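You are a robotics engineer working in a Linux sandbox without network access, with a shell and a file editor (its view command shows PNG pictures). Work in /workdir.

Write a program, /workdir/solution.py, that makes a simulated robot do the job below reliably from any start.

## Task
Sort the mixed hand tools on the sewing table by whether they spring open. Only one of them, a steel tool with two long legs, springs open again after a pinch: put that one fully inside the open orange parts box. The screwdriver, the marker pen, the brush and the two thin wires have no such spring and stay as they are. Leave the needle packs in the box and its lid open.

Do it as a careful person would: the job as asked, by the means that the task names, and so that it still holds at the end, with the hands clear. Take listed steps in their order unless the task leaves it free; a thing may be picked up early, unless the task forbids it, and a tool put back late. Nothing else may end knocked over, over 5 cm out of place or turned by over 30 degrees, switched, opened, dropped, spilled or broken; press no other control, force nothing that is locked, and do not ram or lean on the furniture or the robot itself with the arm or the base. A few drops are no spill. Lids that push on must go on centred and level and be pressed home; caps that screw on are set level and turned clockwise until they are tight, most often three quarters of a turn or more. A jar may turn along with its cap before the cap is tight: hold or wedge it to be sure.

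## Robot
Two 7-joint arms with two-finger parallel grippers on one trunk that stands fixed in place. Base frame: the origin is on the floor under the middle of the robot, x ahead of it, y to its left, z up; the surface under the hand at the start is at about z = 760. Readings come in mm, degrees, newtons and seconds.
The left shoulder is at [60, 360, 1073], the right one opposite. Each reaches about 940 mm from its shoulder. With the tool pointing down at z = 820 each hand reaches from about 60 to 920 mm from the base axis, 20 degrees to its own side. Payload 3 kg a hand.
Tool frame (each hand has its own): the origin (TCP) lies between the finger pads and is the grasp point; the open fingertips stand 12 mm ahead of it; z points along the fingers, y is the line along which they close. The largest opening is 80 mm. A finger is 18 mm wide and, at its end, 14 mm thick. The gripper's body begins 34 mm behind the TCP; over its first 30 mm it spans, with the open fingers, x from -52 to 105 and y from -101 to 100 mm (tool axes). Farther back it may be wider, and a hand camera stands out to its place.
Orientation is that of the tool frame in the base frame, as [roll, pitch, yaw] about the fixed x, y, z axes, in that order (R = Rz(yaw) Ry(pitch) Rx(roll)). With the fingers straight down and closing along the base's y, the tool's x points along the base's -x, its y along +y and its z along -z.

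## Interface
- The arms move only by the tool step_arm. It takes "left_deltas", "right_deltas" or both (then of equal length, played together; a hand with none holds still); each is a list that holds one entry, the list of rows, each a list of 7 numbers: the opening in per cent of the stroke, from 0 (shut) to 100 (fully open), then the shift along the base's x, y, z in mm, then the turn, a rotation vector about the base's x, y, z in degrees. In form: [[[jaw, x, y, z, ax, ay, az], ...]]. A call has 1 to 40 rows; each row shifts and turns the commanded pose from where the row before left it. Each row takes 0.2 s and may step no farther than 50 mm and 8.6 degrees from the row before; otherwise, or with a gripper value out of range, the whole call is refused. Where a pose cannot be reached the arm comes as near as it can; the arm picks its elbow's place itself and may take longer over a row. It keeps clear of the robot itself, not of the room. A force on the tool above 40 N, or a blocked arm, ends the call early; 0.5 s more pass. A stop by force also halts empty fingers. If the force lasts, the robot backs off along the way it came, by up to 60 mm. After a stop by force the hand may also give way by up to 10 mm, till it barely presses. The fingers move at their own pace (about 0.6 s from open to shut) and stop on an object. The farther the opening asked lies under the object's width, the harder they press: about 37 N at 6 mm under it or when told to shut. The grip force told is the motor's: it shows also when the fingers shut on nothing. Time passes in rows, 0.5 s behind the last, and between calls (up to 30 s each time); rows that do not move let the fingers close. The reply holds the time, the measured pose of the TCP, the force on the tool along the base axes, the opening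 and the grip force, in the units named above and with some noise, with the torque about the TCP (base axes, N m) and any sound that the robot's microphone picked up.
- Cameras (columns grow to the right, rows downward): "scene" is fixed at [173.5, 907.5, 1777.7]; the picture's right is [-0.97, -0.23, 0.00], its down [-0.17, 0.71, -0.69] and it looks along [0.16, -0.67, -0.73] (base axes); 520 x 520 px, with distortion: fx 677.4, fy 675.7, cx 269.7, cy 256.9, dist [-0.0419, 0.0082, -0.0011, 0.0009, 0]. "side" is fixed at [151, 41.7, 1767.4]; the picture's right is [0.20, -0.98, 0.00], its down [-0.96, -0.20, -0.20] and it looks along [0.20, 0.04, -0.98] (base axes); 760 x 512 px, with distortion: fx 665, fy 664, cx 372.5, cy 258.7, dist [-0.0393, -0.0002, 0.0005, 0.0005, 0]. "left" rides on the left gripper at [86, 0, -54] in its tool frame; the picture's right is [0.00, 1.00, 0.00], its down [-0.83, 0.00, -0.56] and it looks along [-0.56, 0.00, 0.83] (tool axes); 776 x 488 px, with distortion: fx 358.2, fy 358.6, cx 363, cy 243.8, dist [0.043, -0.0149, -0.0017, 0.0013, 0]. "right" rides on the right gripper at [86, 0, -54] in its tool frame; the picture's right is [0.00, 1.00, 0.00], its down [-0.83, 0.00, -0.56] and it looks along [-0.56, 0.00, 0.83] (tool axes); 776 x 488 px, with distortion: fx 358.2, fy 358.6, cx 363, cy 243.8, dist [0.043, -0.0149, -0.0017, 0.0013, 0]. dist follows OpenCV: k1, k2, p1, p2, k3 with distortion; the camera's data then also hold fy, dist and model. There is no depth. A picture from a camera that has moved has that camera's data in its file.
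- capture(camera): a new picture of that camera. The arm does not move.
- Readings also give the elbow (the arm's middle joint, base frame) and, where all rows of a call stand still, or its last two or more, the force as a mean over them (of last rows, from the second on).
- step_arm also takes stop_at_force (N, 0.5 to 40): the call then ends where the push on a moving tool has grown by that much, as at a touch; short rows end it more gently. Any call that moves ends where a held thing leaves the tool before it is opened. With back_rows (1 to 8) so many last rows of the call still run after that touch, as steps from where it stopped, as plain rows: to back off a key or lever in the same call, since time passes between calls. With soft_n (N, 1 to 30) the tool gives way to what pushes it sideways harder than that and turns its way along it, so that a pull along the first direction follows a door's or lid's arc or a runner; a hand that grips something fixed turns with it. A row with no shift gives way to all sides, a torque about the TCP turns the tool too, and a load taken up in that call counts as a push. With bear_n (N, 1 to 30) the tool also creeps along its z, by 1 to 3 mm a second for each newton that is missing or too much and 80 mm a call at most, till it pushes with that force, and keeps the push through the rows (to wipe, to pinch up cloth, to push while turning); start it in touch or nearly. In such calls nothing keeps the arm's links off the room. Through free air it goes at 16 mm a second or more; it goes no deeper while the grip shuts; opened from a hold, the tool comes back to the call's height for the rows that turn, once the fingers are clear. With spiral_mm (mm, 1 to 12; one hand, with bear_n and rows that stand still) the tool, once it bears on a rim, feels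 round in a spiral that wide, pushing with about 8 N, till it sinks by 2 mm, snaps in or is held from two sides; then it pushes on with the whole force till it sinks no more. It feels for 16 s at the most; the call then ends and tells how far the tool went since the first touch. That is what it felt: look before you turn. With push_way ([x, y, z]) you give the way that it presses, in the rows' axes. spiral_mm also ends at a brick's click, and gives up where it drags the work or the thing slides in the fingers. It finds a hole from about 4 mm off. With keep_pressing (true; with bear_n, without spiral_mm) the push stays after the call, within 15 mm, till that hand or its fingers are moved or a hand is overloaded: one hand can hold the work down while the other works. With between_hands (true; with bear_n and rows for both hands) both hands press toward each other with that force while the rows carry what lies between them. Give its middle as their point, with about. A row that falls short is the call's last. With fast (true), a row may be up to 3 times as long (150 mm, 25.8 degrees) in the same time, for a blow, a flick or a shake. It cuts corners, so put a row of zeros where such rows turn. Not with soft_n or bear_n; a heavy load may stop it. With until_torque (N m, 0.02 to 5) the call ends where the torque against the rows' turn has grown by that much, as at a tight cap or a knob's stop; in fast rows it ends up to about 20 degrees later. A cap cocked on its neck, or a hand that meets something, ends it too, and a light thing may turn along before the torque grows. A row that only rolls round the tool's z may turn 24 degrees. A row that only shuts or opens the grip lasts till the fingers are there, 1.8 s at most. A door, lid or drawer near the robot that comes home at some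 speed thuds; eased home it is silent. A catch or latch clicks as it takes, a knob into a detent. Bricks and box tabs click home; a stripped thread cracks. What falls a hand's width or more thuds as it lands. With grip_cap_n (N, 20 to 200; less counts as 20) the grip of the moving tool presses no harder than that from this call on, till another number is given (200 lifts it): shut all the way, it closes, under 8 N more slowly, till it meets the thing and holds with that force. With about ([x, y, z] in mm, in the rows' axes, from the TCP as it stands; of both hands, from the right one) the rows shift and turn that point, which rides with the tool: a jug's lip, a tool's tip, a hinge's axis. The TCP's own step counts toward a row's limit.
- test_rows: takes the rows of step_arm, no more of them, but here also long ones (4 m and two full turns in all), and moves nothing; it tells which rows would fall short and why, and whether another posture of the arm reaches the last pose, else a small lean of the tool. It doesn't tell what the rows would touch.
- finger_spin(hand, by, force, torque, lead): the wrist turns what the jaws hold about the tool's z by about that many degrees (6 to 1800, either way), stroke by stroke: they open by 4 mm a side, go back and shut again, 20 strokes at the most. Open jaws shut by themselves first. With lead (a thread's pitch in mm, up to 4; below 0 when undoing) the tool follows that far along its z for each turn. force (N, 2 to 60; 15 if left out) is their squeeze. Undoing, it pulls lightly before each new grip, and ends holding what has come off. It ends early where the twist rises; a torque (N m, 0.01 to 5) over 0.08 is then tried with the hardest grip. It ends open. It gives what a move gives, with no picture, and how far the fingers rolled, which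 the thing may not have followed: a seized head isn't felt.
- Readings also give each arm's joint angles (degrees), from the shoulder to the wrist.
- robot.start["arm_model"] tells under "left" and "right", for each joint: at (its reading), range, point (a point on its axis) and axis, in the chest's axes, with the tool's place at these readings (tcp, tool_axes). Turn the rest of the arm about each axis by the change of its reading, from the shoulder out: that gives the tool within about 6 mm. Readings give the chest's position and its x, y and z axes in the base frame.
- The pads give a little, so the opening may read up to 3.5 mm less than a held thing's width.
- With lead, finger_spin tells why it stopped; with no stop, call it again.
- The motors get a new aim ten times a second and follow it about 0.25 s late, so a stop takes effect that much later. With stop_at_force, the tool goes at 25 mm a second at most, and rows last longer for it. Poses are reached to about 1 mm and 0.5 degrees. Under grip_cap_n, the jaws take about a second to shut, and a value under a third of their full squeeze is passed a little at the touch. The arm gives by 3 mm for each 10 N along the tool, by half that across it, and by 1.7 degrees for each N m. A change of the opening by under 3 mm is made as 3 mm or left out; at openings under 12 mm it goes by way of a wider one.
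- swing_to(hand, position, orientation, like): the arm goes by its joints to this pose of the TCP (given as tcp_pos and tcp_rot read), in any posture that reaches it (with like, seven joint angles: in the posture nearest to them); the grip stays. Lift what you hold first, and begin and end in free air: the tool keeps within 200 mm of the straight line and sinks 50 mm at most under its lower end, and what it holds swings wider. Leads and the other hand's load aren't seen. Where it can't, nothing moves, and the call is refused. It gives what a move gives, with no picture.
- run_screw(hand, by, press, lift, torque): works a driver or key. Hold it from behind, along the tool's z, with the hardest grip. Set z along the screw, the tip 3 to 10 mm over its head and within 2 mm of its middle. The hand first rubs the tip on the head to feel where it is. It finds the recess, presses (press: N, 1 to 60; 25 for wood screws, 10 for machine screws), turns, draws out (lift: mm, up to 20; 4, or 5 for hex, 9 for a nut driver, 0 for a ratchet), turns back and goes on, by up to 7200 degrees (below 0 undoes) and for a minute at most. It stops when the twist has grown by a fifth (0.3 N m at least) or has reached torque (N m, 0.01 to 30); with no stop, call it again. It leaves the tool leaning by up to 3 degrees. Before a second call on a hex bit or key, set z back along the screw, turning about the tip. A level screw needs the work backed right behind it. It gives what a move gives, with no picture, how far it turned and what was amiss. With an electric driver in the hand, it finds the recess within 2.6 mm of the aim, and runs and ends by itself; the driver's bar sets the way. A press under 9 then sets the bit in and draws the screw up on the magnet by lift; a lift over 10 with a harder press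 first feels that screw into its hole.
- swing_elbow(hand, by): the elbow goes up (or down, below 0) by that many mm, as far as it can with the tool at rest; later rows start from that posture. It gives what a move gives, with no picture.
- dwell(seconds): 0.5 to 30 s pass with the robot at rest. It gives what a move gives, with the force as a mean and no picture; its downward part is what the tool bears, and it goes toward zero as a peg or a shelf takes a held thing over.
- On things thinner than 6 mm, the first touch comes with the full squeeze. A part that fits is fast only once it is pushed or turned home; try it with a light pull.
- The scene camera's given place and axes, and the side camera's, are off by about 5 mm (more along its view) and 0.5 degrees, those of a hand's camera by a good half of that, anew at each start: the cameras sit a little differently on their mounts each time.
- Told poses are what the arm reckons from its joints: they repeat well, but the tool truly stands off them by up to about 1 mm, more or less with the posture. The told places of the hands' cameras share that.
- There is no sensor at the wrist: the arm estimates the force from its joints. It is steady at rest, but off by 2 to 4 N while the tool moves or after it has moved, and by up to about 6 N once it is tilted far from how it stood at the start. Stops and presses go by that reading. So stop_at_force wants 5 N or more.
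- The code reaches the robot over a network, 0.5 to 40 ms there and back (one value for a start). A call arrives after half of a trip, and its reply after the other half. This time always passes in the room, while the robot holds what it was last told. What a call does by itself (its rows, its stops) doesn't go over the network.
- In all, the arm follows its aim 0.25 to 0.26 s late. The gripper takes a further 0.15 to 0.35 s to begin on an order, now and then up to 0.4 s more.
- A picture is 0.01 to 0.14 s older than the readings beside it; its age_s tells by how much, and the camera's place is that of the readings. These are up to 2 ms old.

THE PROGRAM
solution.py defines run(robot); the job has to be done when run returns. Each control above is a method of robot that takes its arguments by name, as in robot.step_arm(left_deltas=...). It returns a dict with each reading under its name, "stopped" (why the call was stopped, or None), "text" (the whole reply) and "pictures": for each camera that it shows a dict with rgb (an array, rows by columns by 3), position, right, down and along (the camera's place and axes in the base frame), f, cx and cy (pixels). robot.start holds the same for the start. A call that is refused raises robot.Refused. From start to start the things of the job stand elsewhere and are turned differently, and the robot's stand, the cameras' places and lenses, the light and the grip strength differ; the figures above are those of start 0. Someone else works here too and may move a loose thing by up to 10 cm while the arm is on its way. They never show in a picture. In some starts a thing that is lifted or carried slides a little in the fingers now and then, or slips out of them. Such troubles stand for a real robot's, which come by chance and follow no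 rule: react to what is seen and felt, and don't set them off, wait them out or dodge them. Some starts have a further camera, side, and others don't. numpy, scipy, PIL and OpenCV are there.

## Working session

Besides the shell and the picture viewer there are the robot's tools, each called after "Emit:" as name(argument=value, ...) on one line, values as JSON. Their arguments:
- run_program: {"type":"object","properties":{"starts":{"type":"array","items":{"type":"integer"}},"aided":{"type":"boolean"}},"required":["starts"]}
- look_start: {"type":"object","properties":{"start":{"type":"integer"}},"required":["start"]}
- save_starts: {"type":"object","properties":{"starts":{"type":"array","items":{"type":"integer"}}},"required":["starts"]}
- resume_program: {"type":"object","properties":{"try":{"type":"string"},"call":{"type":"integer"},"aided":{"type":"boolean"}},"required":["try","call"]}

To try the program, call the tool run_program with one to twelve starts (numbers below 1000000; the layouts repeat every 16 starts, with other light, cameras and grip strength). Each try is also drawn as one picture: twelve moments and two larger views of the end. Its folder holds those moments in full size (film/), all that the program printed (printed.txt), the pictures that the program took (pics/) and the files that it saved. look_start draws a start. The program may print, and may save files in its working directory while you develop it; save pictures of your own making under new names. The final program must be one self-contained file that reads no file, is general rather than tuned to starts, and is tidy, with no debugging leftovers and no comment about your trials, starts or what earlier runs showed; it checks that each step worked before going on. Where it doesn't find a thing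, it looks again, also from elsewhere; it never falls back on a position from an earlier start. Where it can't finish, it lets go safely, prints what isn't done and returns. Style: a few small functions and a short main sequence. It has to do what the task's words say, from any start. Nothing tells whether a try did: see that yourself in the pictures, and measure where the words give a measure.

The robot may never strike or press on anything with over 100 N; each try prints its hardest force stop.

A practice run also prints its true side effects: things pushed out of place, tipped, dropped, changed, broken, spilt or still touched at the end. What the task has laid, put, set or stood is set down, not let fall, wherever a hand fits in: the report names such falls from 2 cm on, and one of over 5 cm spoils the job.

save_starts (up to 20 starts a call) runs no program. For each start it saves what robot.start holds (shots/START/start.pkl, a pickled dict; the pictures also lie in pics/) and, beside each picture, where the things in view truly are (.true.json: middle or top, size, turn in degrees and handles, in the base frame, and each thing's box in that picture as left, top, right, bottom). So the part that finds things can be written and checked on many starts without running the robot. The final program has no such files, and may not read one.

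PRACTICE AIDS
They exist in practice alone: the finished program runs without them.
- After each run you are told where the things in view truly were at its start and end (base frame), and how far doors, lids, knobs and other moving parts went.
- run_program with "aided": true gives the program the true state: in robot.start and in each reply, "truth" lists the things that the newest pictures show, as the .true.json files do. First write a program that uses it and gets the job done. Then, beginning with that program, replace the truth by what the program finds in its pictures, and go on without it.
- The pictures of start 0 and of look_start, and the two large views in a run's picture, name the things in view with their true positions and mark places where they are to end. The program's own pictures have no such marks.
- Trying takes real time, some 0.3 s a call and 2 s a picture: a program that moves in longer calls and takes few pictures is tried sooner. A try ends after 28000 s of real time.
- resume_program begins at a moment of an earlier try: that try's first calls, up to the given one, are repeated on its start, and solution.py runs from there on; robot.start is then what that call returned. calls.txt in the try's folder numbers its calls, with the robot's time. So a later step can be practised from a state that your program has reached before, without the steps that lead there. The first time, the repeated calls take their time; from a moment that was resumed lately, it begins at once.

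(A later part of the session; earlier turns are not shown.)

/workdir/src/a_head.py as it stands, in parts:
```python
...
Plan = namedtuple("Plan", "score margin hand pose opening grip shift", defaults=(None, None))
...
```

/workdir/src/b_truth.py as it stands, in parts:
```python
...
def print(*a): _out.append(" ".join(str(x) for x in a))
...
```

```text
truly, at the end (base frame, mm): tweezers middle [488.0, 217.0, 773.0], turned -149.0 degrees; parts box middle [486.0, 205.0, 796.0], turned -104.0 degrees; parts box lid middle [587.0, 179.0, 901.0], turned to 115.0 degrees (shut 0.0, open 115.0); tweezers arm middle [490.0, 218.0, 779.0], turned to -0.0 degrees (shut 0.0, open 4.0); needle pack middle [486.0, 205.0, 767.0], turned -92.0 degrees; needle pack middle [495.0, 254.0, 767.0], turned -100.0 degrees; needle pack middle [477.0, 156.0, 767.0], turned -84.0 degrees; cross screwdriver middle [530.0, -450.0, 775.0], turned -90.0 degrees; collar middle [783.0, 31.0, 802.0], its own corners [[768.0, 57.0, 761.0], [751.0, -14.0, 771.0], [818.0, -16.0, 826.0], [838.0, 75.0, 763.0]], 67% lying open
truly, parts that move: parts box lid turns from 0 (shut) to 115 (open) degrees: 115 at the start, 115 to 115 on the way, 115 at the end; left needle tension knob turns from -120 (shut) to 120 (open) degrees: 0 at the start, 0 to 0 on the way, 0 at the end; right needle tension knob turns from -120 (shut) to 120 (open) degrees: 0 at the start, 0 to 0 on the way, 0 at the end; upper looper tension knob turns from -120 (shut) to 120 (open) degrees: 0 at the start, 0 to 0 on the way, 0 at the end; lower looper tension knob turns from -120 (shut) to 120 (open) degrees: 0 at the start, 0 to 0 on the way, 0 at the end; foot pressure screw turns from -180 (shut) to 180 (open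) degrees: 0 at the start, 0 to 0 on the way, 0 at the end; needle bar slides from 0 (shut) to 20 (open) mm: 0 at the start, 0 to 0 on the way, 0 at the end; tweezers arm turns from 0 (shut) to 4 (open) degrees: -0 at the start, -0 to 4.4 on the way, -0 at the end

start 36: the program ran to its end; ended at 67 s after 38 calls; force stops 0; side effects: none; picture: runs/007_start36/film.png
truly, at the start (base frame, mm): tweezers middle [535.0, -83.0, 764.0], turned 4.0 degrees; parts box middle [561.0, 78.0, 796.0], turned -123.0 degrees; parts box lid middle [649.0, 22.0, 901.0], turned to 115.0 degrees (shut 0.0, open 115.0); marker pen middle [500.0, -200.0, 769.0], turned -90.0 degrees; lint brush middle [630.0, -317.0, 763.0], turned -20.0 degrees; threading wire middle [631.0, -202.0, 762.0], turned -90.0 degrees; needle pack middle [585.0, 122.0, 767.0], turned -119.0 degrees; needle pack middle [561.0, 78.0, 767.0], turned -111.0 degrees; cross screwdriver middle [580.0, -450.0, 775.0], turned -90.0 degrees; needle pack middle [537.0, 34.0, 767.0], turned -103.0 degrees; lower looper tension knob middle [858.0, -245.0, 937.0], turned to 0.0 degrees (shut -120.0, open 120.0); tweezers arm middle [533.0, -89.0, 764.0], turned to -0.0 degrees (shut 0.0, open 4.0); upper looper tension knob middle [858.0, -213.0, 937.0], turned to 0.0 degrees (shut -120.0, open 120.0); elastic roll middle [738.0, -226.0, 766.0], turned -90.0 degrees; right needle tension knob middle [858.0, -181.0, 937.0], turned to 0.0 degrees (shut -120.0, open 120.0); left needle tension knob middle [858.0, -149.0, 937.0], turned to 0.0 degrees (shut -120.0, open 120.0)
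truly, at the end (base frame, mm): tweezers middle [569.0, 90.0, 775.0], turned 11.0 degrees; parts box middle [561.0, 78.0, 796.0], turned -123.0 degrees; parts box lid middle [649.0, 22.0, 901.0], turned to 115.0 degrees (shut 0.0, open 115.0); tweezers arm middle [568.0, 84.0, 775.0], turned to -0.0 degrees (shut 0.0, open 4.0); needle pack middle [561.0, 78.0, 767.0], turned -111.0 degrees; needle pack middle [585.0, 122.0, 767.0], turned -119.0 degrees; needle pack middle [537.0, 34.0, 767.0], turned -103.0 degrees; lamp head middle [852.0, -72.0, 1086.0], turned to 0.0 degrees (shut -50.0, open 50.0); collar middle [833.0, 31.0, 802.0], its own corners [[818.0, 57.0, 761.0], [801.0, -14.0, 771.0], [868.0, -16.0, 826.0], [888.0, 74.0, 763.0]], 67% lying open; left needle tension knob middle [858.0, -149.0, 937.0], turned to 0.0 degrees (shut -120.0, open 120.0); needle bar middle [891.0, -66.0, 876.0], slid to 0.0 (shut 0.0, open 20.0); right needle tension knob middle [858.0, -181.0, 937.0], turned to 0.0 degrees (shut -120.0, open 120.0); marker pen middle [500.0, -200.0, 769.0], turned -90.0 degrees; threading wire middle [631.0, -202.0, 762.0], turned -90.0 degrees
truly, parts that move: parts box lid turns from 0 (shut) to 115 (open) degrees: 115 at the start, 115 to 115 on the way, 115 at the end; lower looper tension knob turns from -120 (shut) to 120 (open) degrees: 0 at the start, 0 to 0 on the way, 0 at the end; tweezers arm turns from 0 (shut) to 4 (open) degrees: -0 at the start, -0 to 4.3 on the way, -0 at the end; upper looper tension knob turns from -120 (shut) to 120 (open) degrees: 0 at the start, 0 to 0 on the way, 0 at the end; right needle tension knob turns from -120 (shut) to 120 (open) degrees: 0 at the start, 0 to 0 on the way, 0 at the end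; left needle tension knob turns from -120 (shut) to 120 (open) degrees: 0 at the start, 0 to 0 on the way, 0 at the end; lamp head turns from -50 (shut) to 50 (open) degrees: 0 at the start, 0 to 0 on the way, 0 at the end; needle bar slides from 0 (shut) to 20 (open) mm: 0 at the start, 0 to 0 on the way, 0 at the end

start 37: the program ran to its end; ended at 47 s after 28 calls; force stops 0; side effects: none; picture: runs/007_start37/film.png
truly, at the start (base frame, mm): tweezers middle [660.0, -88.0, 764.0], turned 170.0 degrees; parts box middle [554.0, 210.0, 796.0], turned 68.0 degrees; parts box lid middle [457.0, 248.0, 901.0], turned to 115.0 degrees (shut 0.0, open 115.0); marker pen middle [500.0, -200.0, 769.0], turned -90.0 degrees; needle pack middle [569.0, 258.0, 767.0], turned 88.0 degrees; threading wire middle [631.0, -202.0, 762.0], turned -90.0 degrees; needle pack middle [554.0, 210.0, 767.0], turned 80.0 degrees; tweezers arm middle [663.0, -82.0, 764.0], turned to -0.0 degrees (shut 0.0, open 4.0); left needle tension knob middle [858.0, -149.0, 937.0], turned to 0.0 degrees (shut -120.0, open 120.0); right needle tension knob middle [858.0, -181.0, 937.0], turned to 0.0 degrees (shut -120.0, open 120.0); upper looper tension knob middle [858.0, -213.0, 937.0], turned to 0.0 degrees (shut -120.0, open 120.0); needle pack middle [539.0, 162.0, 767.0], turned 72.0 degrees; lower looper tension knob middle [858.0, -245.0, 937.0], turned to 0.0 degrees (shut -120.0, open 120.0); lint brush middle [630.0, -317.0, 763.0], turned -20.0 degrees; elastic roll middle [738.0, -226.0, 766.0], turned -90.0 degrees; shirt front piece middle [865.0, 230.0, 763.0], its own corners [[741.0, 349.0, 763.0], [775.0, 117.0, 763.0], [1031.0, 167.0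, 761.0], [927.0, 322.0, 765.0]], 100% lying open
truly, at the end (base frame, mm): tweezers middle [553.0, 200.0, 773.0], turned -62.0 degrees; parts box middle [554.0, 210.0, 796.0], turned 68.0 degrees; parts box lid middle [457.0, 248.0, 901.0], turned to 115.0 degrees (shut 0.0, open 115.0); tweezers arm middle [552.0, 203.0, 779.0], turned to -0.0 degrees (shut 0.0, open 4.0); needle pack middle [554.0, 210.0, 767.0], turned 81.0 degrees; needle pack middle [569.0, 258.0, 767.0], turned 88.0 degrees; needle pack middle [539.0, 162.0, 767.0], turned 72.0 degrees; collar middle [833.0, 31.0, 802.0], its own corners [[818.0, 57.0, 761.0], [801.0, -14.0, 771.0], [868.0, -16.0, 826.0], [888.0, 74.0, 763.0]], 67% lying open; shirt front piece middle [865.0, 230.0, 763.0], its own corners [[741.0, 349.0, 763.0], [775.0, 117.0, 763.0], [1031.0, 167.0, 761.0], [927.0, 322.0, 765.0]], 100% lying open
truly, parts that move: parts box lid turns from 0 (shut) to 115 (open) degrees: 115 at the start, 115 to 115 on the way, 115 at the end; tweezers arm turns from 0 (shut) to 4 (open) degrees: -0 at the start, -0 to 4.4 on the way, -0 at the end; left needle tension knob turns from -120 (shut) to 120 (open) degrees: 0 at the start, 0 to 0 on the way, 0 at the end; right needle tension knob turns from -120 (shut) to 120 (open) degrees: 0 at the start, 0 to 0 on the way, 0 at the end; upper looper tension knob turns from -120 (shut) to 120 (open) degrees: 0 at the start, 0 to 0 on the way, 0 at the end; lower looper tension knob turns from -120 (shut) to 120 (open) degrees: 0 at the start, 0 to 0 on the way, 0 at the end; looper cover turns from 0 (shut) to 80 (open) degrees: -0 at the start, -0 to -0 on the way, -0 at the end; needle bar slides from 0 (shut) to 20 (open) mm: 0 at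 the start, 0 to 0 on the way, 0 at the end

start 38: the program ran to its end; ended at 45 s after 28 calls; force stops 0; side effects: none; picture: runs/007_start38/film.png
truly, at the start (base frame, mm): tweezers middle [572.0, 17.0, 764.0], turned -28.0 degrees; parts box middle [498.0, 198.0, 796.0], turned -2.0 degrees; parts box lid middle [502.0, 302.0, 901.0], turned to 115.0 degrees (shut 0.0, open 115.0); lamp head middle [802.0, -22.0, 1086.0], turned to 0.0 degrees (shut -50.0, open 50.0); right needle tension knob middle [808.0, -131.0, 937.0], turned to 0.0 degrees (shut -120.0, open 120.0); left needle tension knob middle [808.0, -99.0, 937.0], turned to 0.0 degrees (shut -120.0, open 120.0); upper looper tension knob middle [808.0, -163.0, 937.0], turned to 0.0 degrees (shut -120.0, open 120.0); lower looper tension knob middle [808.0, -195.0, 937.0], turned to 0.0 degrees (shut -120.0, open 120.0); lamp neck middle [897.0, -132.0, 1052.0], turned to 0.0 degrees (shut -25.0, open 70.0); machine thread middle [858.0, -285.0, 1065.0]; needle magnet middle [854.0, -265.0, 988.0], turned -70.0 degrees; needle pack middle [548.0, 199.0, 767.0], turned 18.0 degrees; needle pack middle [498.0, 198.0, 767.0], turned 10.0 degrees; threading wire middle [581.0, -152.0, 762.0], turned -90.0 degrees; machine thread middle [892.0, -257.0, 1065.0]; marker pen middle [450.0, -150.0, 769.0], turned -90.0 degrees
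truly, at the end (base frame, mm): tweezers middle [484.0, 202.0, 775.0], turned -135.0 degrees; parts box middle [498.0, 198.0, 796.0], turned -2.0 degrees; parts box lid middle [502.0, 302.0, 901.0], turned to 115.0 degrees (shut 0.0, open 115.0); tweezers arm middle [482.0, 208.0, 775.0], turned to -0.0 degrees (shut 0.0, open 4.0); needle pack middle [498.0, 198.0, 767.0], turned 10.0 degrees; needle pack middle [548.0, 199.0, 767.0], turned 18.0 degrees; needle pack middle [448.0, 197.0, 767.0], turned 2.0 degrees; lamp head middle [802.0, -22.0, 1086.0], turned to 0.0 degrees (shut -50.0, open 50.0); collar middle [783.0, 81.0, 802.0], its own corners [[768.0, 107.0, 761.0], [751.0, 36.0, 771.0], [818.0, 34.0, 826.0], [838.0, 125.0, 763.0]], 67% lying open; left needle tension knob middle [808.0, -99.0, 937.0], turned to 0.0 degrees (shut -120.0, open 120.0); needle bar middle [841.0, -16.0, 876.0], slid to 0.0 (shut 0.0, open 20.0); foot pressure screw middle [908.0, -10.0, 1006.0], turned to 0.0 degrees (shut -180.0, open 180.0); shirt front piece middle [815.0, 280.0, 763.0], its own corners [[691.0, 399.0, 763.0], [725.0, 168.0, 763.0], [981.0, 218.0, 761.0], [877.0, 372.0, 765.0]], 100% lying open; right needle tension knob middle [808.0, -131.0, 937.0], turned to 0.0 degrees (shut -120.0, open 120.0)
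truly, parts that move: parts box lid turns from 0 (shut) to 115 (open) degrees: 115 at the start, 115 to 115 on the way, 115 at the end; lamp head turns from -50 (shut) to 50 (open) degrees: 0 at the start, 0 to 0 on the way, 0 at the end; right needle tension knob turns from -120 (shut) to 120 (open) degrees: 0 at the start, 0 to 0 on the way, 0 at the end; left needle tension knob turns from -120 (shut) to 120 (open) degrees: 0 at the start, 0 to 0 on the way, 0 at the end; upper looper tension knob turns from -120 (shut) to 120 (open) degrees: 0 at the start, 0 to 0 on the way, 0 at the end; lower looper tension knob turns from -120 (shut) to 120 (open) degrees: 0 at the start, 0 to 0 on the way, 0 at the end; lamp neck turns from -25 (shut) to 70 (open) degrees: 0 at the start, 0 to 0 on the way, 0 at the end; looper cover turns from 0 (shut) to 80 (open) degrees: -0 at the start, -0 to -0 on the way, -0 at the end

start 40: the program ran to its end; ended at 49 s after 34 calls; force stops 0; side effects: none; picture: runs/007_start40/film.png
truly, at the start (base frame, mm): tweezers middle [465.0, -199.0, 764.0], turned -82.0 degrees; parts box middle [548.0, 50.0, 796.0], turned -102.0 degrees; parts box lid middle [650.0, 28.0, 901.0], turned to 115.0 degrees (shut 0.0, open 115.0); needle pack middle [555.0, 99.0, 767.0], turned -98.0 degrees; marker pen middle [500.0, -250.0, 769.0], turned -90.0 degrees; tweezers arm middle [459.0, -197.0, 764.0], turned to -0.0 degrees (shut 0.0, open 4.0); needle pack middle [548.0, 50.0, 767.0], turned -90.0 degrees; needle pack middle [541.0, 0.0, 767.0], turned -82.0 degrees; lamp head middle [852.0, -122.0, 1086.0], turned to 0.0 degrees (shut -50.0, open 50.0); threading wire middle [631.0, -252.0, 762.0],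 turned -90.0 degrees; lint brush middle [630.0, -367.0, 763.0], turned -20.0 degrees; right needle tension knob middle [858.0, -231.0, 937.0], turned to 0.0 degrees (shut -120.0, open 120.0); upper looper tension knob middle [858.0, -263.0, 937.0], turned to 0.0 degrees (shut -120.0, open 120.0); left needle tension knob middle [858.0, -199.0, 937.0], turned to 0.0 degrees (shut -120.0, open 120.0); lower looper tension knob middle [858.0, -295.0, 937.0], turned to 0.0 degrees (shut -120.0, open 120.0)
truly, at the end (base frame, mm): tweezers middle [556.0, 67.0, 775.0], turned -57.0 degrees; parts box middle [548.0, 50.0, 796.0], turned -102.0 degrees; parts box lid middle [650.0, 28.0, 901.0], turned to 115.0 degrees (shut 0.0, open 115.0); tweezers arm middle [550.0, 66.0, 775.0], turned to -0.0 degrees (shut 0.0, open 4.0); needle pack middle [548.0, 50.0, 767.0], turned -90.0 degrees; needle pack middle [555.0, 99.0, 767.0], turned -98.0 degrees; needle pack middle [541.0, 0.0, 767.0], turned -82.0 degrees; lamp head middle [852.0, -122.0, 1086.0], turned to 0.0 degrees (shut -50.0, open 50.0); collar middle [833.0, -19.0, 802.0], its own corners [[818.0, 7.0, 761.0], [801.0, -64.0, 771.0], [868.0, -66.0, 826.0], [888.0, 24.0, 763.0]], 67% lying open; left needle tension knob middle [858.0, -199.0, 937.0], turned to 0.0 degrees (shut -120.0, open 120.0); needle bar middle [891.0, -116.0, 876.0], slid to 0.0 (shut 0.0, open 20.0); marker pen middle [500.0, -250.0, 769.0], turned -90.0 degrees; right needle tension knob middle [858.0, -231.0, 937.0], turned to 0.0 degrees (shut -120.0, open 120.0); threading wire middle [631.0, -252.0, 762.0], turned -90.0 degrees
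truly, parts that move: parts box lid turns from 0 (shut) to 115 (open) degrees: 115 at the start, 115 to 115 on the way, 115 at the end; tweezers arm turns from 0 (shut) to 4 (open) degrees: -0 at the start, -0 to 4.3 on the way, -0 at the end; lamp head turns from -50 (shut) to 50 (open) degrees: 0 at the start, 0 to 0 on the way, 0 at the end; right needle tension knob turns from -120 (shut) to 120 (open) degrees: 0 at the start, 0 to 0 on the way, 0 at the end; upper looper tension knob turns from -120 (shut) to 120 (open) degrees: 0 at the start, 0 to 0 on the way, 0 at the end; left needle tension knob turns from -120 (shut) to 120 (open) degrees: 0 at the start, 0 to 0 on the way, 0 at the end; lower looper tension knob turns from -120 (shut) to 120 (open) degrees: 0 at the start, 0 to 0 on the way, 0 at the end; needle bar slides from 0 (shut) to 20 (open) mm: 0 at the start, 0 to 0 on the way, 0 at the end

start 42: the program ran to its end; ended at 45 s after 28 calls; force stops 0; side effects: none; picture: runs/007_start42/film.png
truly, at the start (base frame, mm): tweezers middle [409.0, -80.0, 764.0], turned -86.0 degrees; parts box middle [446.0, 153.0, 796.0], turned -111.0 degrees; lamp head middle [802.0, -72.0, 1086.0], turned to 0.0 degrees (shut -50.0, open 50.0); machine thread middle [858.0, -335.0, 1065.0]; upper looper tension knob middle [808.0, -213.0, 937.0], turned to 0.0 degrees (shut -120.0, open 120.0); lower looper tension knob middle [808.0, -245.0, 937.0], turned to 0.0 degrees (shut -120.0, open 120.0); right needle tension knob middle [808.0, -181.0, 937.0], turned to 0.0 degrees (shut -120.0, open 120.0); parts box lid middle [543.0, 115.0, 901.0], turned to 115.0 degrees (shut 0.0, open 115.0); lamp neck middle [897.0, -182.0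, 1052.0], turned to 0.0 degrees (shut -25.0, open 70.0); left needle tension knob middle [808.0, -149.0, 937.0], turned to 0.0 degrees (shut -120.0, open 120.0); machine thread middle [892.0, -307.0, 1065.0]; needle magnet middle [854.0, -315.0, 988.0], turned -70.0 degrees; machine thread middle [930.0, -247.0, 1075.0]; machine thread middle [951.0, -202.0, 1075.0]; lamp button middle [917.0, -303.0, 1009.0], slid to -0.0 (shut 0.0, open 2.0); oil plug middle [924.0, -155.0, 996.0], turned -90.0 degrees
truly, at the end (base frame, mm): tweezers middle [454.0, 163.0, 776.0], turned -158.0 degrees; parts box middle [446.0, 153.0, 796.0], turned -111.0 degrees; parts box lid middle [543.0, 115.0, 901.0], turned to 115.0 degrees (shut 0.0, open 115.0); tweezers arm middle [453.0, 169.0, 774.0], turned to -0.0 degrees (shut 0.0, open 4.0); needle pack middle [446.0, 153.0, 767.0], turned -99.0 degrees; needle pack middle [461.0, 201.0, 767.0], turned -107.0 degrees; needle pack middle [431.0, 105.0, 767.0], turned -91.0 degrees; lamp head middle [802.0, -72.0, 1086.0], turned to 0.0 degrees (shut -50.0, open 50.0); cross screwdriver middle [530.0, -450.0, 775.0], turned -90.0 degrees
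truly, parts that move: lamp head turns from -50 (shut) to 50 (open) degrees: 0 at the start, 0 to 0 on the way, 0 at the end; upper looper tension knob turns from -120 (shut) to 120 (open) degrees: 0 at the start, 0 to 0 on the way, 0 at the end; lower looper tension knob turns from -120 (shut) to 120 (open) degrees: 0 at the start, 0 to 0 on the way, 0 at the end; right needle tension knob turns from -120 (shut) to 120 (open) degrees: 0 at the start, 0 to 0 on the way, 0 at the end; parts box lid turns from 0 (shut) to 115 (open) degrees: 115 at the start, 115 to 115 on the way, 115 at the end; lamp neck turns from -25 (shut) to 70 (open) degrees: 0 at the start, 0 to 0 on the way, 0 at the end; left needle tension knob turns from -120 (shut) to 120 (open) degrees: 0 at the start, 0 to 0 on the way, 0 at the end; lamp button slides from 0 (shut) to 2 (open) mm: -0 at the start, -0 to -0 on the way, -0 at the end

start 43: the program ran to its end; ended at 51 s after 34 calls; force stops 0; side effects: none; picture: runs/007_start43/film.png
truly, at the start (base frame, mm): tweezers middle [416.0, -7.0, 764.0], turned 139.0 degrees; parts box middle [460.0, 277.0, 796.0], turned -160.0 degrees; parts box lid middle [497.0, 179.0, 901.0], turned to 115.0 degrees (shut 0.0, open 115.0); marker pen middle [450.0, -150.0, 769.0], turned -90.0 degrees; threading wire middle [581.0, -152.0, 762.0], turned -90.0 degrees; left needle tension knob middle [808.0, -99.0, 937.0], turned to 0.0 degrees (shut -120.0, open 120.0); right needle tension knob middle [808.0, -131.0, 937.0], turned to 0.0 degrees (shut -120.0, open 120.0); upper looper tension knob middle [808.0, -163.0, 937.0], turned to 0.0 degrees (shut -120.0, open 120.0); needle pack middle [460.0, 277.0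, 767.0], turned -148.0 degrees; tweezers arm middle [421.0, -4.0, 764.0], turned to -0.0 degrees (shut 0.0, open 4.0); lower looper tension knob middle [808.0, -195.0, 937.0], turned to 0.0 degrees (shut -120.0, open 120.0); needle pack middle [506.0, 298.0, 767.0], turned -156.0 degrees; needle pack middle [415.0, 256.0, 767.0], turned -140.0 degrees; lint brush middle [580.0, -267.0, 763.0], turned -20.0 degrees; elastic roll middle [688.0, -176.0, 766.0], turned -90.0 degrees; looper cover middle [817.0, -134.0, 845.0], turned to -0.0 degrees (shut 0.0, open 80.0)
truly, at the end (base frame, mm): tweezers middle [480.0, 278.0, 775.0], turned -114.0 degrees; parts box middle [460.0, 277.0, 796.0], turned -160.0 degrees; parts box lid middle [497.0, 179.0, 901.0], turned to 115.0 degrees (shut 0.0, open 115.0); tweezers arm middle [476.0, 282.0, 775.0], turned to -0.0 degrees (shut 0.0, open 4.0); needle pack middle [460.0, 277.0, 767.0], turned -148.0 degrees; needle pack middle [506.0, 298.0, 767.0], turned -156.0 degrees; needle pack middle [415.0, 256.0, 767.0], turned -140.0 degrees
truly, parts that move: parts box lid turns from 0 (shut) to 115 (open) degrees: 115 at the start, 115 to 115 on the way, 115 at the end; left needle tension knob turns from -120 (shut) to 120 (open) degrees: 0 at the start, 0 to 0 on the way, 0 at the end; right needle tension knob turns from -120 (shut) to 120 (open) degrees: 0 at the start, 0 to 0 on the way, 0 at the end; upper looper tension knob turns from -120 (shut) to 120 (open) degrees: 0 at the start, 0 to 0 on the way, 0 at the end; tweezers arm turns from 0 (shut) to 4 (open) degrees: -0 at the start, -0 to 4.3 on the way, -0 at the end; lower looper tension knob turns from -120 (shut) to 120 (open) degrees: 0 at the start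, 0 to 0 on the way, 0 at the end; looper cover turns from 0 (shut) to 80 (open) degrees: -0 at the start, -0 to -0 on the way, -0 at the end; needle bar slides from 0 (shut) to 20 (open) mm: 0 at the start, 0 to 0 on the way, 0 at the end

start 44: the program ran to its end; ended at 43 s after 28 calls; force stops 0; side effects: none; picture: runs/007_start44/film.png
truly, at the start (base frame, mm): tweezers middle [628.0, -51.0, 764.0], turned -93.0 degrees; parts box middle [550.0, 174.0, 796.0], turned 3.0 degrees; lamp head middle [802.0, -22.0, 1086.0], turned to 0.0 degrees (shut -50.0, open 50.0); parts box lid middle [545.0, 278.0, 901.0], turned to 115.0 degrees (shut 0.0, open 115.0); upper looper tension knob middle [808.0, -163.0, 937.0], turned to 0.0 degrees (shut -120.0, open 120.0); right needle tension knob middle [808.0, -131.0, 937.0], turned to 0.0 degrees (shut -120.0, open 120.0); lower looper tension knob middle [808.0, -195.0, 937.0], turned to 0.0 degrees (shut -120.0, open 120.0); left needle tension knob middle [808.0, -99.0, 937.0], turned to 0.0 degrees (shut -120.0, open 120.0); machine thread middle [858.0, -285.0, 1065.0]; needle magnet middle [854.0, -265.0, 988.0], turned -70.0 degrees; lamp neck middle [897.0, -132.0, 1052.0], turned to 0.0 degrees (shut -25.0, open 70.0); machine thread middle [892.0, -257.0, 1065.0]; threading wire middle [581.0, -152.0, 762.0], turned -90.0 degrees; looper cover middle [817.0, -134.0, 845.0], turned to -0.0 degrees (shut 0.0, open 80.0); machine thread middle [930.0, -197.0, 1075.0]; elastic roll middle [688.0, -176.0, 766.0], turned -90.0 degrees
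truly, at the end (base frame, mm): tweezers middle [540.0, 171.0, 773.0], turned -125.0 degrees; parts box middle [550.0, 174.0, 796.0], turned 3.0 degrees; parts box lid middle [545.0, 278.0, 901.0], turned to 115.0 degrees (shut 0.0, open 115.0); lamp head middle [802.0, -22.0, 1086.0], turned to 0.0 degrees (shut -50.0, open 50.0); tweezers arm middle [542.0, 173.0, 779.0], turned to -0.0 degrees (shut 0.0, open 4.0); needle pack middle [550.0, 174.0, 767.0], turned 15.0 degrees; needle pack middle [600.0, 180.0, 767.0], turned 23.0 degrees; needle pack middle [500.0, 168.0, 767.0], turned 7.0 degrees; collar middle [783.0, 81.0, 802.0], its own corners [[768.0, 107.0, 761.0], [751.0, 36.0, 771.0], [818.0, 34.0, 826.0], [838.0, 124.0, 763.0]], 67% lying open; left needle tension knob middle [808.0, -99.0, 937.0], turned to 0.0 degrees (shut -120.0, open 120.0); needle bar middle [841.0, -16.0, 876.0], slid to 0.0 (shut 0.0, open 20.0); right needle tension knob middle [808.0, -131.0, 937.0], turned to 0.0 degrees (shut -120.0, open 120.0); shirt front piece middle [815.0, 280.0, 763.0], its own corners [[691.0, 399.0, 763.0], [725.0, 167.0, 763.0], [981.0, 217.0, 761.0], [877.0, 372.0, 765.0]], 100% lying open; upper looper tension knob middle [808.0, -163.0, 937.0], turned to 0.0 degrees (shut -120.0, open 120.0); cloth trimming middle [772.0, -68.0, 766.0]; presser foot middle [899.0, -16.0, 847.0], slid to -0.0 (shut 0.0, open 8.0)
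truly, parts that move: lamp head turns from -50 (shut) to 50 (open) degrees: 0 at the start, 0 to 0 on the way, 0 at the end; parts box lid turns from 0 (shut) to 115 (open) degrees: 115 at the start, 115 to 115 on the way, 115 at the end; upper looper tension knob turns from -120 (shut) to 120 (open) degrees: 0 at the start, 0 to 0 on the way, 0 at the end; right needle tension knob turns from -120 (shut) to 120 (open) degrees: 0 at the start, 0 to 0 on the way, 0 at the end; lower looper tension knob turns from -120 (shut) to 120 (open) degrees: 0 at the start, 0 to 0 on the way, 0 at the end; left needle tension knob turns from -120 (shut) to 120 (open) degrees: 0 at the start, 0 to 0 on the way, 0 at the end; lamp neck turns from -25 (shut) to 70 (open) degrees: 0 at the start, 0 to 0 on the way, 0 at the end; looper cover turns from 0 (shut) to 80 (open) degrees: -0 at the start, -0 to -0 on the way, -0 at the end

start 46: the program ran to its end; ended at 168 s after 103 calls; force stops 1, the hardest at 40 N; side effects: none; picture: runs/007_start46/film.png
truly, at the start (base frame, mm): tweezers middle [622.0, -101.0, 764.0], turned -23.0 degrees; parts box middle [507.0, 191.0, 796.0], turned -168.0 degrees; lamp head middle [802.0, -122.0, 1086.0], turned to 0.0 degrees (shut -50.0, open 50.0); left needle tension knob middle [808.0, -199.0, 937.0], turned to 0.0 degrees (shut -120.0, open 120.0); parts box lid middle [528.0, 89.0, 901.0], turned to 115.0 degrees (shut 0.0, open 115.0); right needle tension knob middle [808.0, -231.0, 937.0], turned to 0.0 degrees (shut -120.0, open 120.0); upper looper tension knob middle [808.0, -263.0, 937.0], turned to 0.0 degrees (shut -120.0, open 120.0); lower looper tension knob middle [808.0, -295.0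, 937.0], turned to 0.0 degrees (shut -120.0, open 120.0); tweezers arm middle [618.0, -105.0, 764.0], turned to -0.0 degrees (shut 0.0, open 4.0); threading wire middle [581.0, -252.0, 762.0], turned -90.0 degrees; needle pack middle [555.0, 204.0, 767.0], turned -164.0 degrees; marker pen middle [450.0, -250.0, 769.0], turned -90.0 degrees; needle pack middle [507.0, 191.0, 767.0], turned -156.0 degrees; needle bar middle [841.0, -116.0, 876.0], slid to 0.0 (shut 0.0, open 20.0); foot pressure screw middle [908.0, -110.0, 1006.0], turned to 0.0 degrees (shut -180.0, open 180.0); looper cover middle [817.0, -233.0, 845.0], turned to -0.0 degrees (shut 0.0, open 80.0)
truly, at the end (base frame, mm): tweezers middle [524.0, 192.0, 773.0], turned 56.0 degrees; parts box middle [507.0, 191.0, 796.0], turned -168.0 degrees; parts box lid middle [528.0, 89.0, 901.0], turned to 115.0 degrees (shut 0.0, open 115.0); tweezers arm middle [523.0, 190.0, 779.0], turned to -0.0 degrees (shut 0.0, open 4.0); needle pack middle [507.0, 191.0, 767.0], turned -156.0 degrees; needle pack middle [555.0, 204.0, 767.0], turned -164.0 degrees; needle pack middle [459.0, 178.0, 767.0], turned -148.0 degrees; cross screwdriver middle [530.0, -500.0, 775.0], turned -90.0 degrees; lamp head middle [802.0, -122.0, 1086.0], turned to 0.0 degrees (shut -50.0, open 50.0); shirt front piece middle [815.0, 180.0, 763.0], its own corners [[691.0, 299.0, 763.0], [725.0, 68.0, 763.0], [981.0, 118.0, 761.0], [877.0, 272.0, 765.0]], 100% lying open; collar middle [783.0, -19.0, 802.0], its own corners [[768.0, 7.0, 761.0], [751.0, -64.0, 771.0], [818.0, -66.0, 826.0], [838.0, 25.0, 763.0]], 67% lying open
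truly, parts that move: lamp head turns from -50 (shut) to 50 (open) degrees: 0 at the start, 0 to 0 on the way, 0 at the end; left needle tension knob turns from -120 (shut) to 120 (open) degrees: 0 at the start, 0 to 0 on the way, 0 at the end; parts box lid turns from 0 (shut) to 115 (open) degrees: 115 at the start, 115 to 115 on the way, 115 at the end; right needle tension knob turns from -120 (shut) to 120 (open) degrees: 0 at the start, 0 to 0 on the way, 0 at the end; upper looper tension knob turns from -120 (shut) to 120 (open) degrees: 0 at the start, 0 to 0 on the way, 0 at the end; lower looper tension knob turns from -120 (shut) to 120 (open) degrees: 0 at the start, 0 to 0 on the way, 0 at the end; tweezers arm turns from 0 (shut) to 4 (open) degrees: -0 at the start, -0 to 4.4 on the way, -0 at the end; needle bar slides from 0 (shut) to 20 (open) mm: 0 at the start, 0 to 0 on the way, 0 at the end
```

```bash
cd /workdir; cat > brief.py <<'E'
import sys,re
for d in sys.argv[1:]:
    print('==',d)
    for l in open(d+'/out.txt'):
        l=l.strip().replace('np.float64','').replace('array','')
        if l.startswith(('fixed','survey left')): continue
        l=re.sub(r'(\.\d)\d+',r'\1',l); l=re.sub(r'\.0\b','',l); l=re.sub(r'\s+',' ',l)
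        l=l.replace('Plan(','').replace('score=','s').replace('margin=','m').replace('hand=','').replace('pose=','').replace('opening=','o').replace('grip=','').replace('shift=None)','')
        print(l)
E
python brief.py runs/007_start33 runs/007_start46 runs/007_start35; for s in 32 34 36 37 38 40 42 43 44; do echo == $s; python brief.py runs/007_start$s | grep -E '^(survey|look|travel|width|down True|down False)' | cut -c1-45 | uniq | tr '\n' ';'; echo; done
```

```text
== runs/007_start33
survey right [672, -110, 764] -4 0 [760, 768] box [523, 73, 796] -85
plan s(16.3), m(21.9), 'right', ([ 713.8, -114.9, 772. , 356. , 0. ]), o22, Grip(long=110.5, tilt=0), 
look right [672, -110, 764] -4 0 [760, 768] box [523, 73, 796] -85
plan s(19.3), m(21.9), 'right', ([ 713.8, -114.9, 772. , 356. , 0. ]), o22, Grip(long=110.5, tilt=0), 
look right [615, -114, 764] 1 0 [760, 768] box [523, 73, 796] -85
look right [572, -117, 764] 5 0 [760, 768] box [523, 73, 796] -85
plan s(10.4), m(13.4), 'right', ([ 616.6, -116.6, 773.6, 335. , 14. ]), o35.5, Grip(long=110.5, tilt=14), 
look right [572, -117, 764] 5 0 [760, 768] box [523, 73, 796] -85
plan s(10.4), m(13.4), 'right', ([ 616.6, -116.6, 773.6, 335. , 14. ]), o35.5, Grip(long=110.5, tilt=14), 
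look right [572, -117, 764] 5 0 [760, 768] box [523, 73, 796] -85
touch [-0. 0.8 0.4 -0.4 -0.1]
width 0
lifted right [574, -93, 764] -26 0 [760, 768] box [523, 73, 796] -85
survey right [574, -93, 764] -26 0 [760, 768] box [523, 73, 796] -85
plan s(11.6), m(11.6), 'left', ([ 613.5, -114.5, 773.6, 334. , 14. ]), o22, Grip(long=110.5, tilt=14), 
look left [574, -93, 764] -26 0 [760, 768] box [523, 73, 796] -85
plan s(14.6), m(11.6), 'left', ([ 613.5, -114.5, 773.6, 334. , 14. ]), o22, Grip(long=110.5, tilt=14), 
look left [574, -93, 764] -26 0 [760, 768] box [523, 73, 796] -85
touch [ 0.2 -0.3 0.6 0. 0.2]
width 3.9
lifted left [582, -100, 803] -28 0 [799, 807] box [523, 73, 796] -85
release s(10.3), m(10.6), 'left', ([493.2, 115.6, 802. , 140. , 0. ]), o14, Grip(long=110.5, tilt=14), 
travel False 3.9
box left [597, -106, 875] -27 0 [871, 879] box [523, 73, 796] -85
release s(10.3), m(10.6), 'left', ([493.2, 115.6, 802. , 140. , 0. ]), o14, Grip(long=110.5, tilt=14), 
travel True 3.6
box left [524, 88, 870] 137 16 [847, 892] box [523, 73, 796] -85
release s(10.3), m(10.6), 'left', ([493.2, 115.6, 802. , 140. , 0. ]), o14, Grip(long=110.5, tilt=14), 
down True [ 0.3 -0.3 0.2 -0.4 -0.2]
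down left [526, 88, 782] 137 12 [764, 801] box [523, 73, 796] -85
check left [519, 82, 773] 145 90 [765, 781] box [523, 73, 796] -85
== runs/007_start46
survey right [622, -101, 764] -23 0 [760, 768] box [507, 191, 796] -168
plan s22.2, m(25), 'right', ([581.2, -85.9, 772.9, 157. , 7. ]), o22, Grip(long=110.5, tilt=7), 
look right [622, -101, 764] -23 0 [760, 768] box [507, 191, 796] -168
plan s25.2, m(25), 'right', ([581.2, -85.9, 772.9, 157. , 7. ]), o22, Grip(long=110.5, tilt=7), 
look right [567, -40, 764] -32 0 [760, 768] box [507, 191, 796] -168
look right [567, -40, 764] -32 0 [760, 768] box [507, 191, 796] -168
plan s25.2, m(31.3), 'right', ([602.8, -64.7, 772.9, 328. , 7. ]), o22, Grip(long=110.5, tilt=7), 
look right [567, -40, 764] -32 0 [760, 768] box [507, 191, 796] -168
plan s25.2, m(31.3), 'right', ([602.8, -64.7, 772.9, 328. , 7. ]), o22, Grip(long=110.5, tilt=7), 
look right [567, -40, 764] -32 0 [760, 768] box [507, 191, 796] -168
touch [ 0.1 0.5 0.2 -0.1 0.1]
width 3.6
lifted right [569, -44, 802] -33 1 [797, 806] box [507, 191, 796] -168
release s(9.2), m(10.6), 'right', ([545.6, 225.8, 802. , 57. , 0. ]), o14, Grip(long=110.5, tilt=7), 
travel False 0
survey right [563, -28, 764] -30 0 [760, 768] box [507, 191, 796] -168
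plan s(17.2), m(20), 'right', ([599.6, -51.5, 772.9, 330. , 7. ]), o22, Grip(long=110.5, tilt=7), 
look right [563, -28, 764] -30 0 [760, 768] box [507, 191, 796] -168
plan s(20.2), m(20), 'right', ([599.6, -51.5, 772.9, 330. , 7. ]), o22, Grip(long=110.5, tilt=7), 
look right [563, -28, 764] -30 0 [760, 768] box [507, 191, 796] -168
touch [0.2 0.5 0.3 0.1 0.1]
width 3.5
lifted right [567, -32, 804] -32 3 [799, 809] box [507, 191, 796] -168
release s(9.2), m(10.6), 'right', ([545.6, 225.8, 802. , 57. , 0. ]), o14, Grip(long=110.5, tilt=7), 
travel False 0
survey right [524, 5, 762] -22 90 [755, 769] box [507, 191, 796] -168
plan s41.5, m(23.6), 'left', ([523.2, 3.3, 782.4, 278. , 35. ]), o0, None, shift=([-40. , -69.3, 0. ]))
look left [524, 5, 762] -22 90 [755, 769] box [507, 191, 796] -168
plan s44.5, m(23.6), 'left', ([523.2, 3.3, 782.4, 278. , 35. ]), o0, None, shift=([-40. , -69.3, 0. ]))
look left [524, 5, 762] -22 90 [755, 769] box [507, 191, 796] -168
touch [-0. 2.3 -2.2 -0.2 0.2]
look left [485, -62, 762] -22 90 [755, 769] box [507, 191, 796] -168
plan s28, m(37), 'left', ([525.9, -80.7, 773.6, 338. , 14. ]), o22, Grip(long=110.5, tilt=14), 
look left [485, -62, 762] -22 90 [755, 769] box [507, 191, 796] -168
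plan s28, m(37), 'left', ([525.9, -80.7, 773.6, 338. , 14. ]), o22, Grip(long=110.5, tilt=14), 
look left [485, -62, 762] -22 90 [755, 769] box [507, 191, 796] -168
touch [ 0. -0. 0.4 -0.1 0.3]
width 3.2
lifted left [493, -67, 801] -23 90 [794, 808] box [507, 191, 796] -168
release s(10.3), m(10.6), 'left', ([545.6, 225.8, 802. , 57. , 0. ]), o14, Grip(long=110.5, tilt=14), 
travel False 0
survey right [517, -66, 762] -15 90 [755, 769] box [507, 191, 796] -168
plan s25, m(37.7), 'left', ([559.9, -79.6, 773.6, 345. , 14. ]), o22, Grip(long=110.5, tilt=14), 
look left [517, -66, 762] -15 90 [755, 769] box [507, 191, 796] -168
plan s28, m(37.7), 'left', ([559.9, -79.6, 773.6, 345. , 14. ]), o22, Grip(long=110.5, tilt=14), 
look left [517, -66, 762] -15 90 [755, 769] box [507, 191, 796] -168
touch [-0.1 -0.3 0.6 -0. -0. ]
width 3.2
lifted left [525, -70, 799] -16 90 [792, 806] box [507, 191, 796] -168
release s(10.3), m(10.6), 'left', ([545.6, 225.8, 802. , 57. , 0. ]), o14, Grip(long=110.5, tilt=14), 
travel True 3.2
box left [524, 193, 869] 56 90 [846, 892] box [507, 191, 796] -168
release s(10.3), m(10.6), 'left', ([545.6, 225.8, 802. , 57. , 0. ]), o14, Grip(long=110.5, tilt=14), 
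down True [ 0.6 -0.4 1.4 0.1 0.6]
down left [523, 191, 782] 56 90 [760, 804] box [507, 191, 796] -168
check left [524, 192, 773] 56 90 [765, 781] box [507, 191, 796] -168
== runs/007_start35
survey right [425, -23, 764] -171 0 [760, 768] box [483, 203, 796] -104
plan s(20.2), m(23.2), 'left', ([380.6, -28.8, 773.6, 204. , 14. ]), o28.7, Grip(long=110.5, tilt=14), 
look left [425, -23, 764] -171 0 [760, 768] box [483, 203, 796] -104
plan s(23.2), m(23.2), 'left', ([380.6, -28.8, 773.6, 204. , 14. ]), o28.7, Grip(long=110.5, tilt=14), 
look left [425, -23, 764] -171 0 [760, 768] box [483, 203, 796] -104
touch [ 0.5 -0.3 0. -0. 0.2]
width 3.3
lifted left [412, -16, 789] -159 22 [760, 818] box [483, 203, 796] -104
release s(10.3), m(10.6), 'left', ([454.1, 194.7, 802. , 211. , 0. ]), o14, Grip(long=110.5, tilt=14), 
travel False 0
survey right [391, 9, 762] -170 90 [755, 769] box [483, 203, 796] -104
plan s19, m(25.7), 'left', ([347.1, 1.8, 773.6, 220. , 14. ]), o35.5, Grip(long=110.5, tilt=14), 
look left [391, 9, 762] -170 90 [755, 769] box [483, 203, 796] -104
plan s22, m(25.7), 'left', ([347.1, 1.8, 773.6, 220. , 14. ]), o35.5, Grip(long=110.5, tilt=14), 
look left [391, 9, 762] -170 90 [755, 769] box [483, 203, 796] -104
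touch [ 1.2 0.3 -1.8 -0.2 0.2]
width 3.3
lifted left [375, 25, 797] -141 90 [787, 808] box [483, 203, 796] -104
release s(10.3), m(10.6), 'left', ([454.1, 194.7, 802. , 211. , 0. ]), o14, Grip(long=110.5, tilt=14), 
travel True 3.3
box left [488, 214, 866] -150 90 [836, 895] box [483, 203, 796] -104
release s(10.3), m(10.6), 'left', ([454.1, 194.7, 802. , 211. , 0. ]), o14, Grip(long=110.5, tilt=14), 
down True [-0.2 0.1 0.5 -0.2 0.2]
down left [490, 215, 782] -150 90 [759, 804] box [486, 205, 796] -104
check left [488, 217, 773] -149 90 [765, 781] box [486, 205, 796] -104
== 32
survey right [409, -123, 764] -83 0 [760, 768;look right [409, -123, 764] -83 0 [760, 768] ;look right [397, -149, 764] -77 0 [760, 768] ;width 1.9;travel True 1.6;down True [-0.5 0.8 -0.1 -0.2 0.1];
== 34
survey right [601, 103, 764] -169 0 [760, 768;look right [601, 103, 764] -169 0 [760, 768] ;look right [595, 47, 762] -158 90 [755, 769] ;width 3.5;travel True 3.5;down True [ 1.4 -1.1 1.4 0.1 0.1];
== 36
survey right [535, -83, 764] 4 0 [760, 768] b;look left [535, -83, 764] 4 0 [760, 768] box ;look left [501, -102, 764] 4 0 [760, 768] box;width 2;travel True 2;down True [-0.3 -0. 0. -0. -0.1];
== 37
survey right [660, -88, 764] 170 0 [760, 768];look left [660, -88, 764] 170 0 [760, 768] bo;width 3.2;travel True 3.2;down True [ 0.3 0.1 -0.2 0. 0.2];
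== 38
survey right [572, 17, 764] -28 0 [760, 768] ;look left [572, 17, 764] -28 0 [760, 768] box;width 3.7;travel True 3.5;down True [0.6 0.2 0.1 0.1 0.2];
== 40
survey right [465, -199, 764] -82 0 [760, 768;look right [465, -199, 764] -82 0 [760, 768] ;look right [458, -250, 764] -81 0 [760, 768] ;width 1.8;travel True 1.8;down True [ 0.3 -0.2 0.5 0.3 0. ];
== 42
survey right [409, -80, 764] -86 0 [760, 768];look left [409, -80, 764] -86 0 [760, 768] bo;width 3.6;travel True 3.6;down True [ 0.1 -0. 0.2 -0. 0.1];
== 43
survey right [416, -7, 764] 139 0 [760, 768] ;look left [416, -7, 764] 139 0 [760, 768] box;look left [474, -18, 764] 156 0 [760, 768] bo;look left [506, -24, 764] 160 0 [760, 768] bo;width 2.1;travel True 2;down True [-0.1 0.5 0.9 0.1 -0.1];
== 44
survey right [628, -51, 764] -93 0 [760, 768];look left [628, -51, 764] -93 0 [760, 768] bo;width 3.1;travel True 3.4;down True [ 0.3 0.2 0.6 -0.2 0. ];
```

```bash
cd /workdir; cut -c1-230 runs/007_start33/calls.txt | sed -n 14,48p; echo; grep -n -i -E "stop|left the|slip|thud" runs/007_start46/calls.txt runs/007_start35/calls.txt | cut -c1-260
```

```text
14 16.4 s capture
15 18.8 s step_arm
16 21.4 s step_arm
17 21.4 s capture
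18 23.8 s step_arm
19 23.8 s capture
20 24.7 s step_arm
21 26.9 s step_arm
22 28.1 s step_arm
23 29.4 s step_arm
24 29.4 s capture
25 31.7 s step_arm
26 33.5 s step_arm
27 36.3 s step_arm
28 38.0 s step_arm
29 38.1 s capture
30 38.1 s capture
31 38.2 s capture
32 38.2 s capture
33 42.0 s step_arm
34 43.8 s step_arm
35 49.4 s step_arm
36 49.5 s capture
37 51.9 s step_arm
38 51.9 s capture
39 52.8 s step_arm
40 54.9 s step_arm
41 56.2 s step_arm
42 57.5 s step_arm
43 57.5 s capture
44 59.2 s step_arm
45 59.2 s capture
46 68.3 s step_arm
47 69.2 s step_arm
48 69.3 s capture
```

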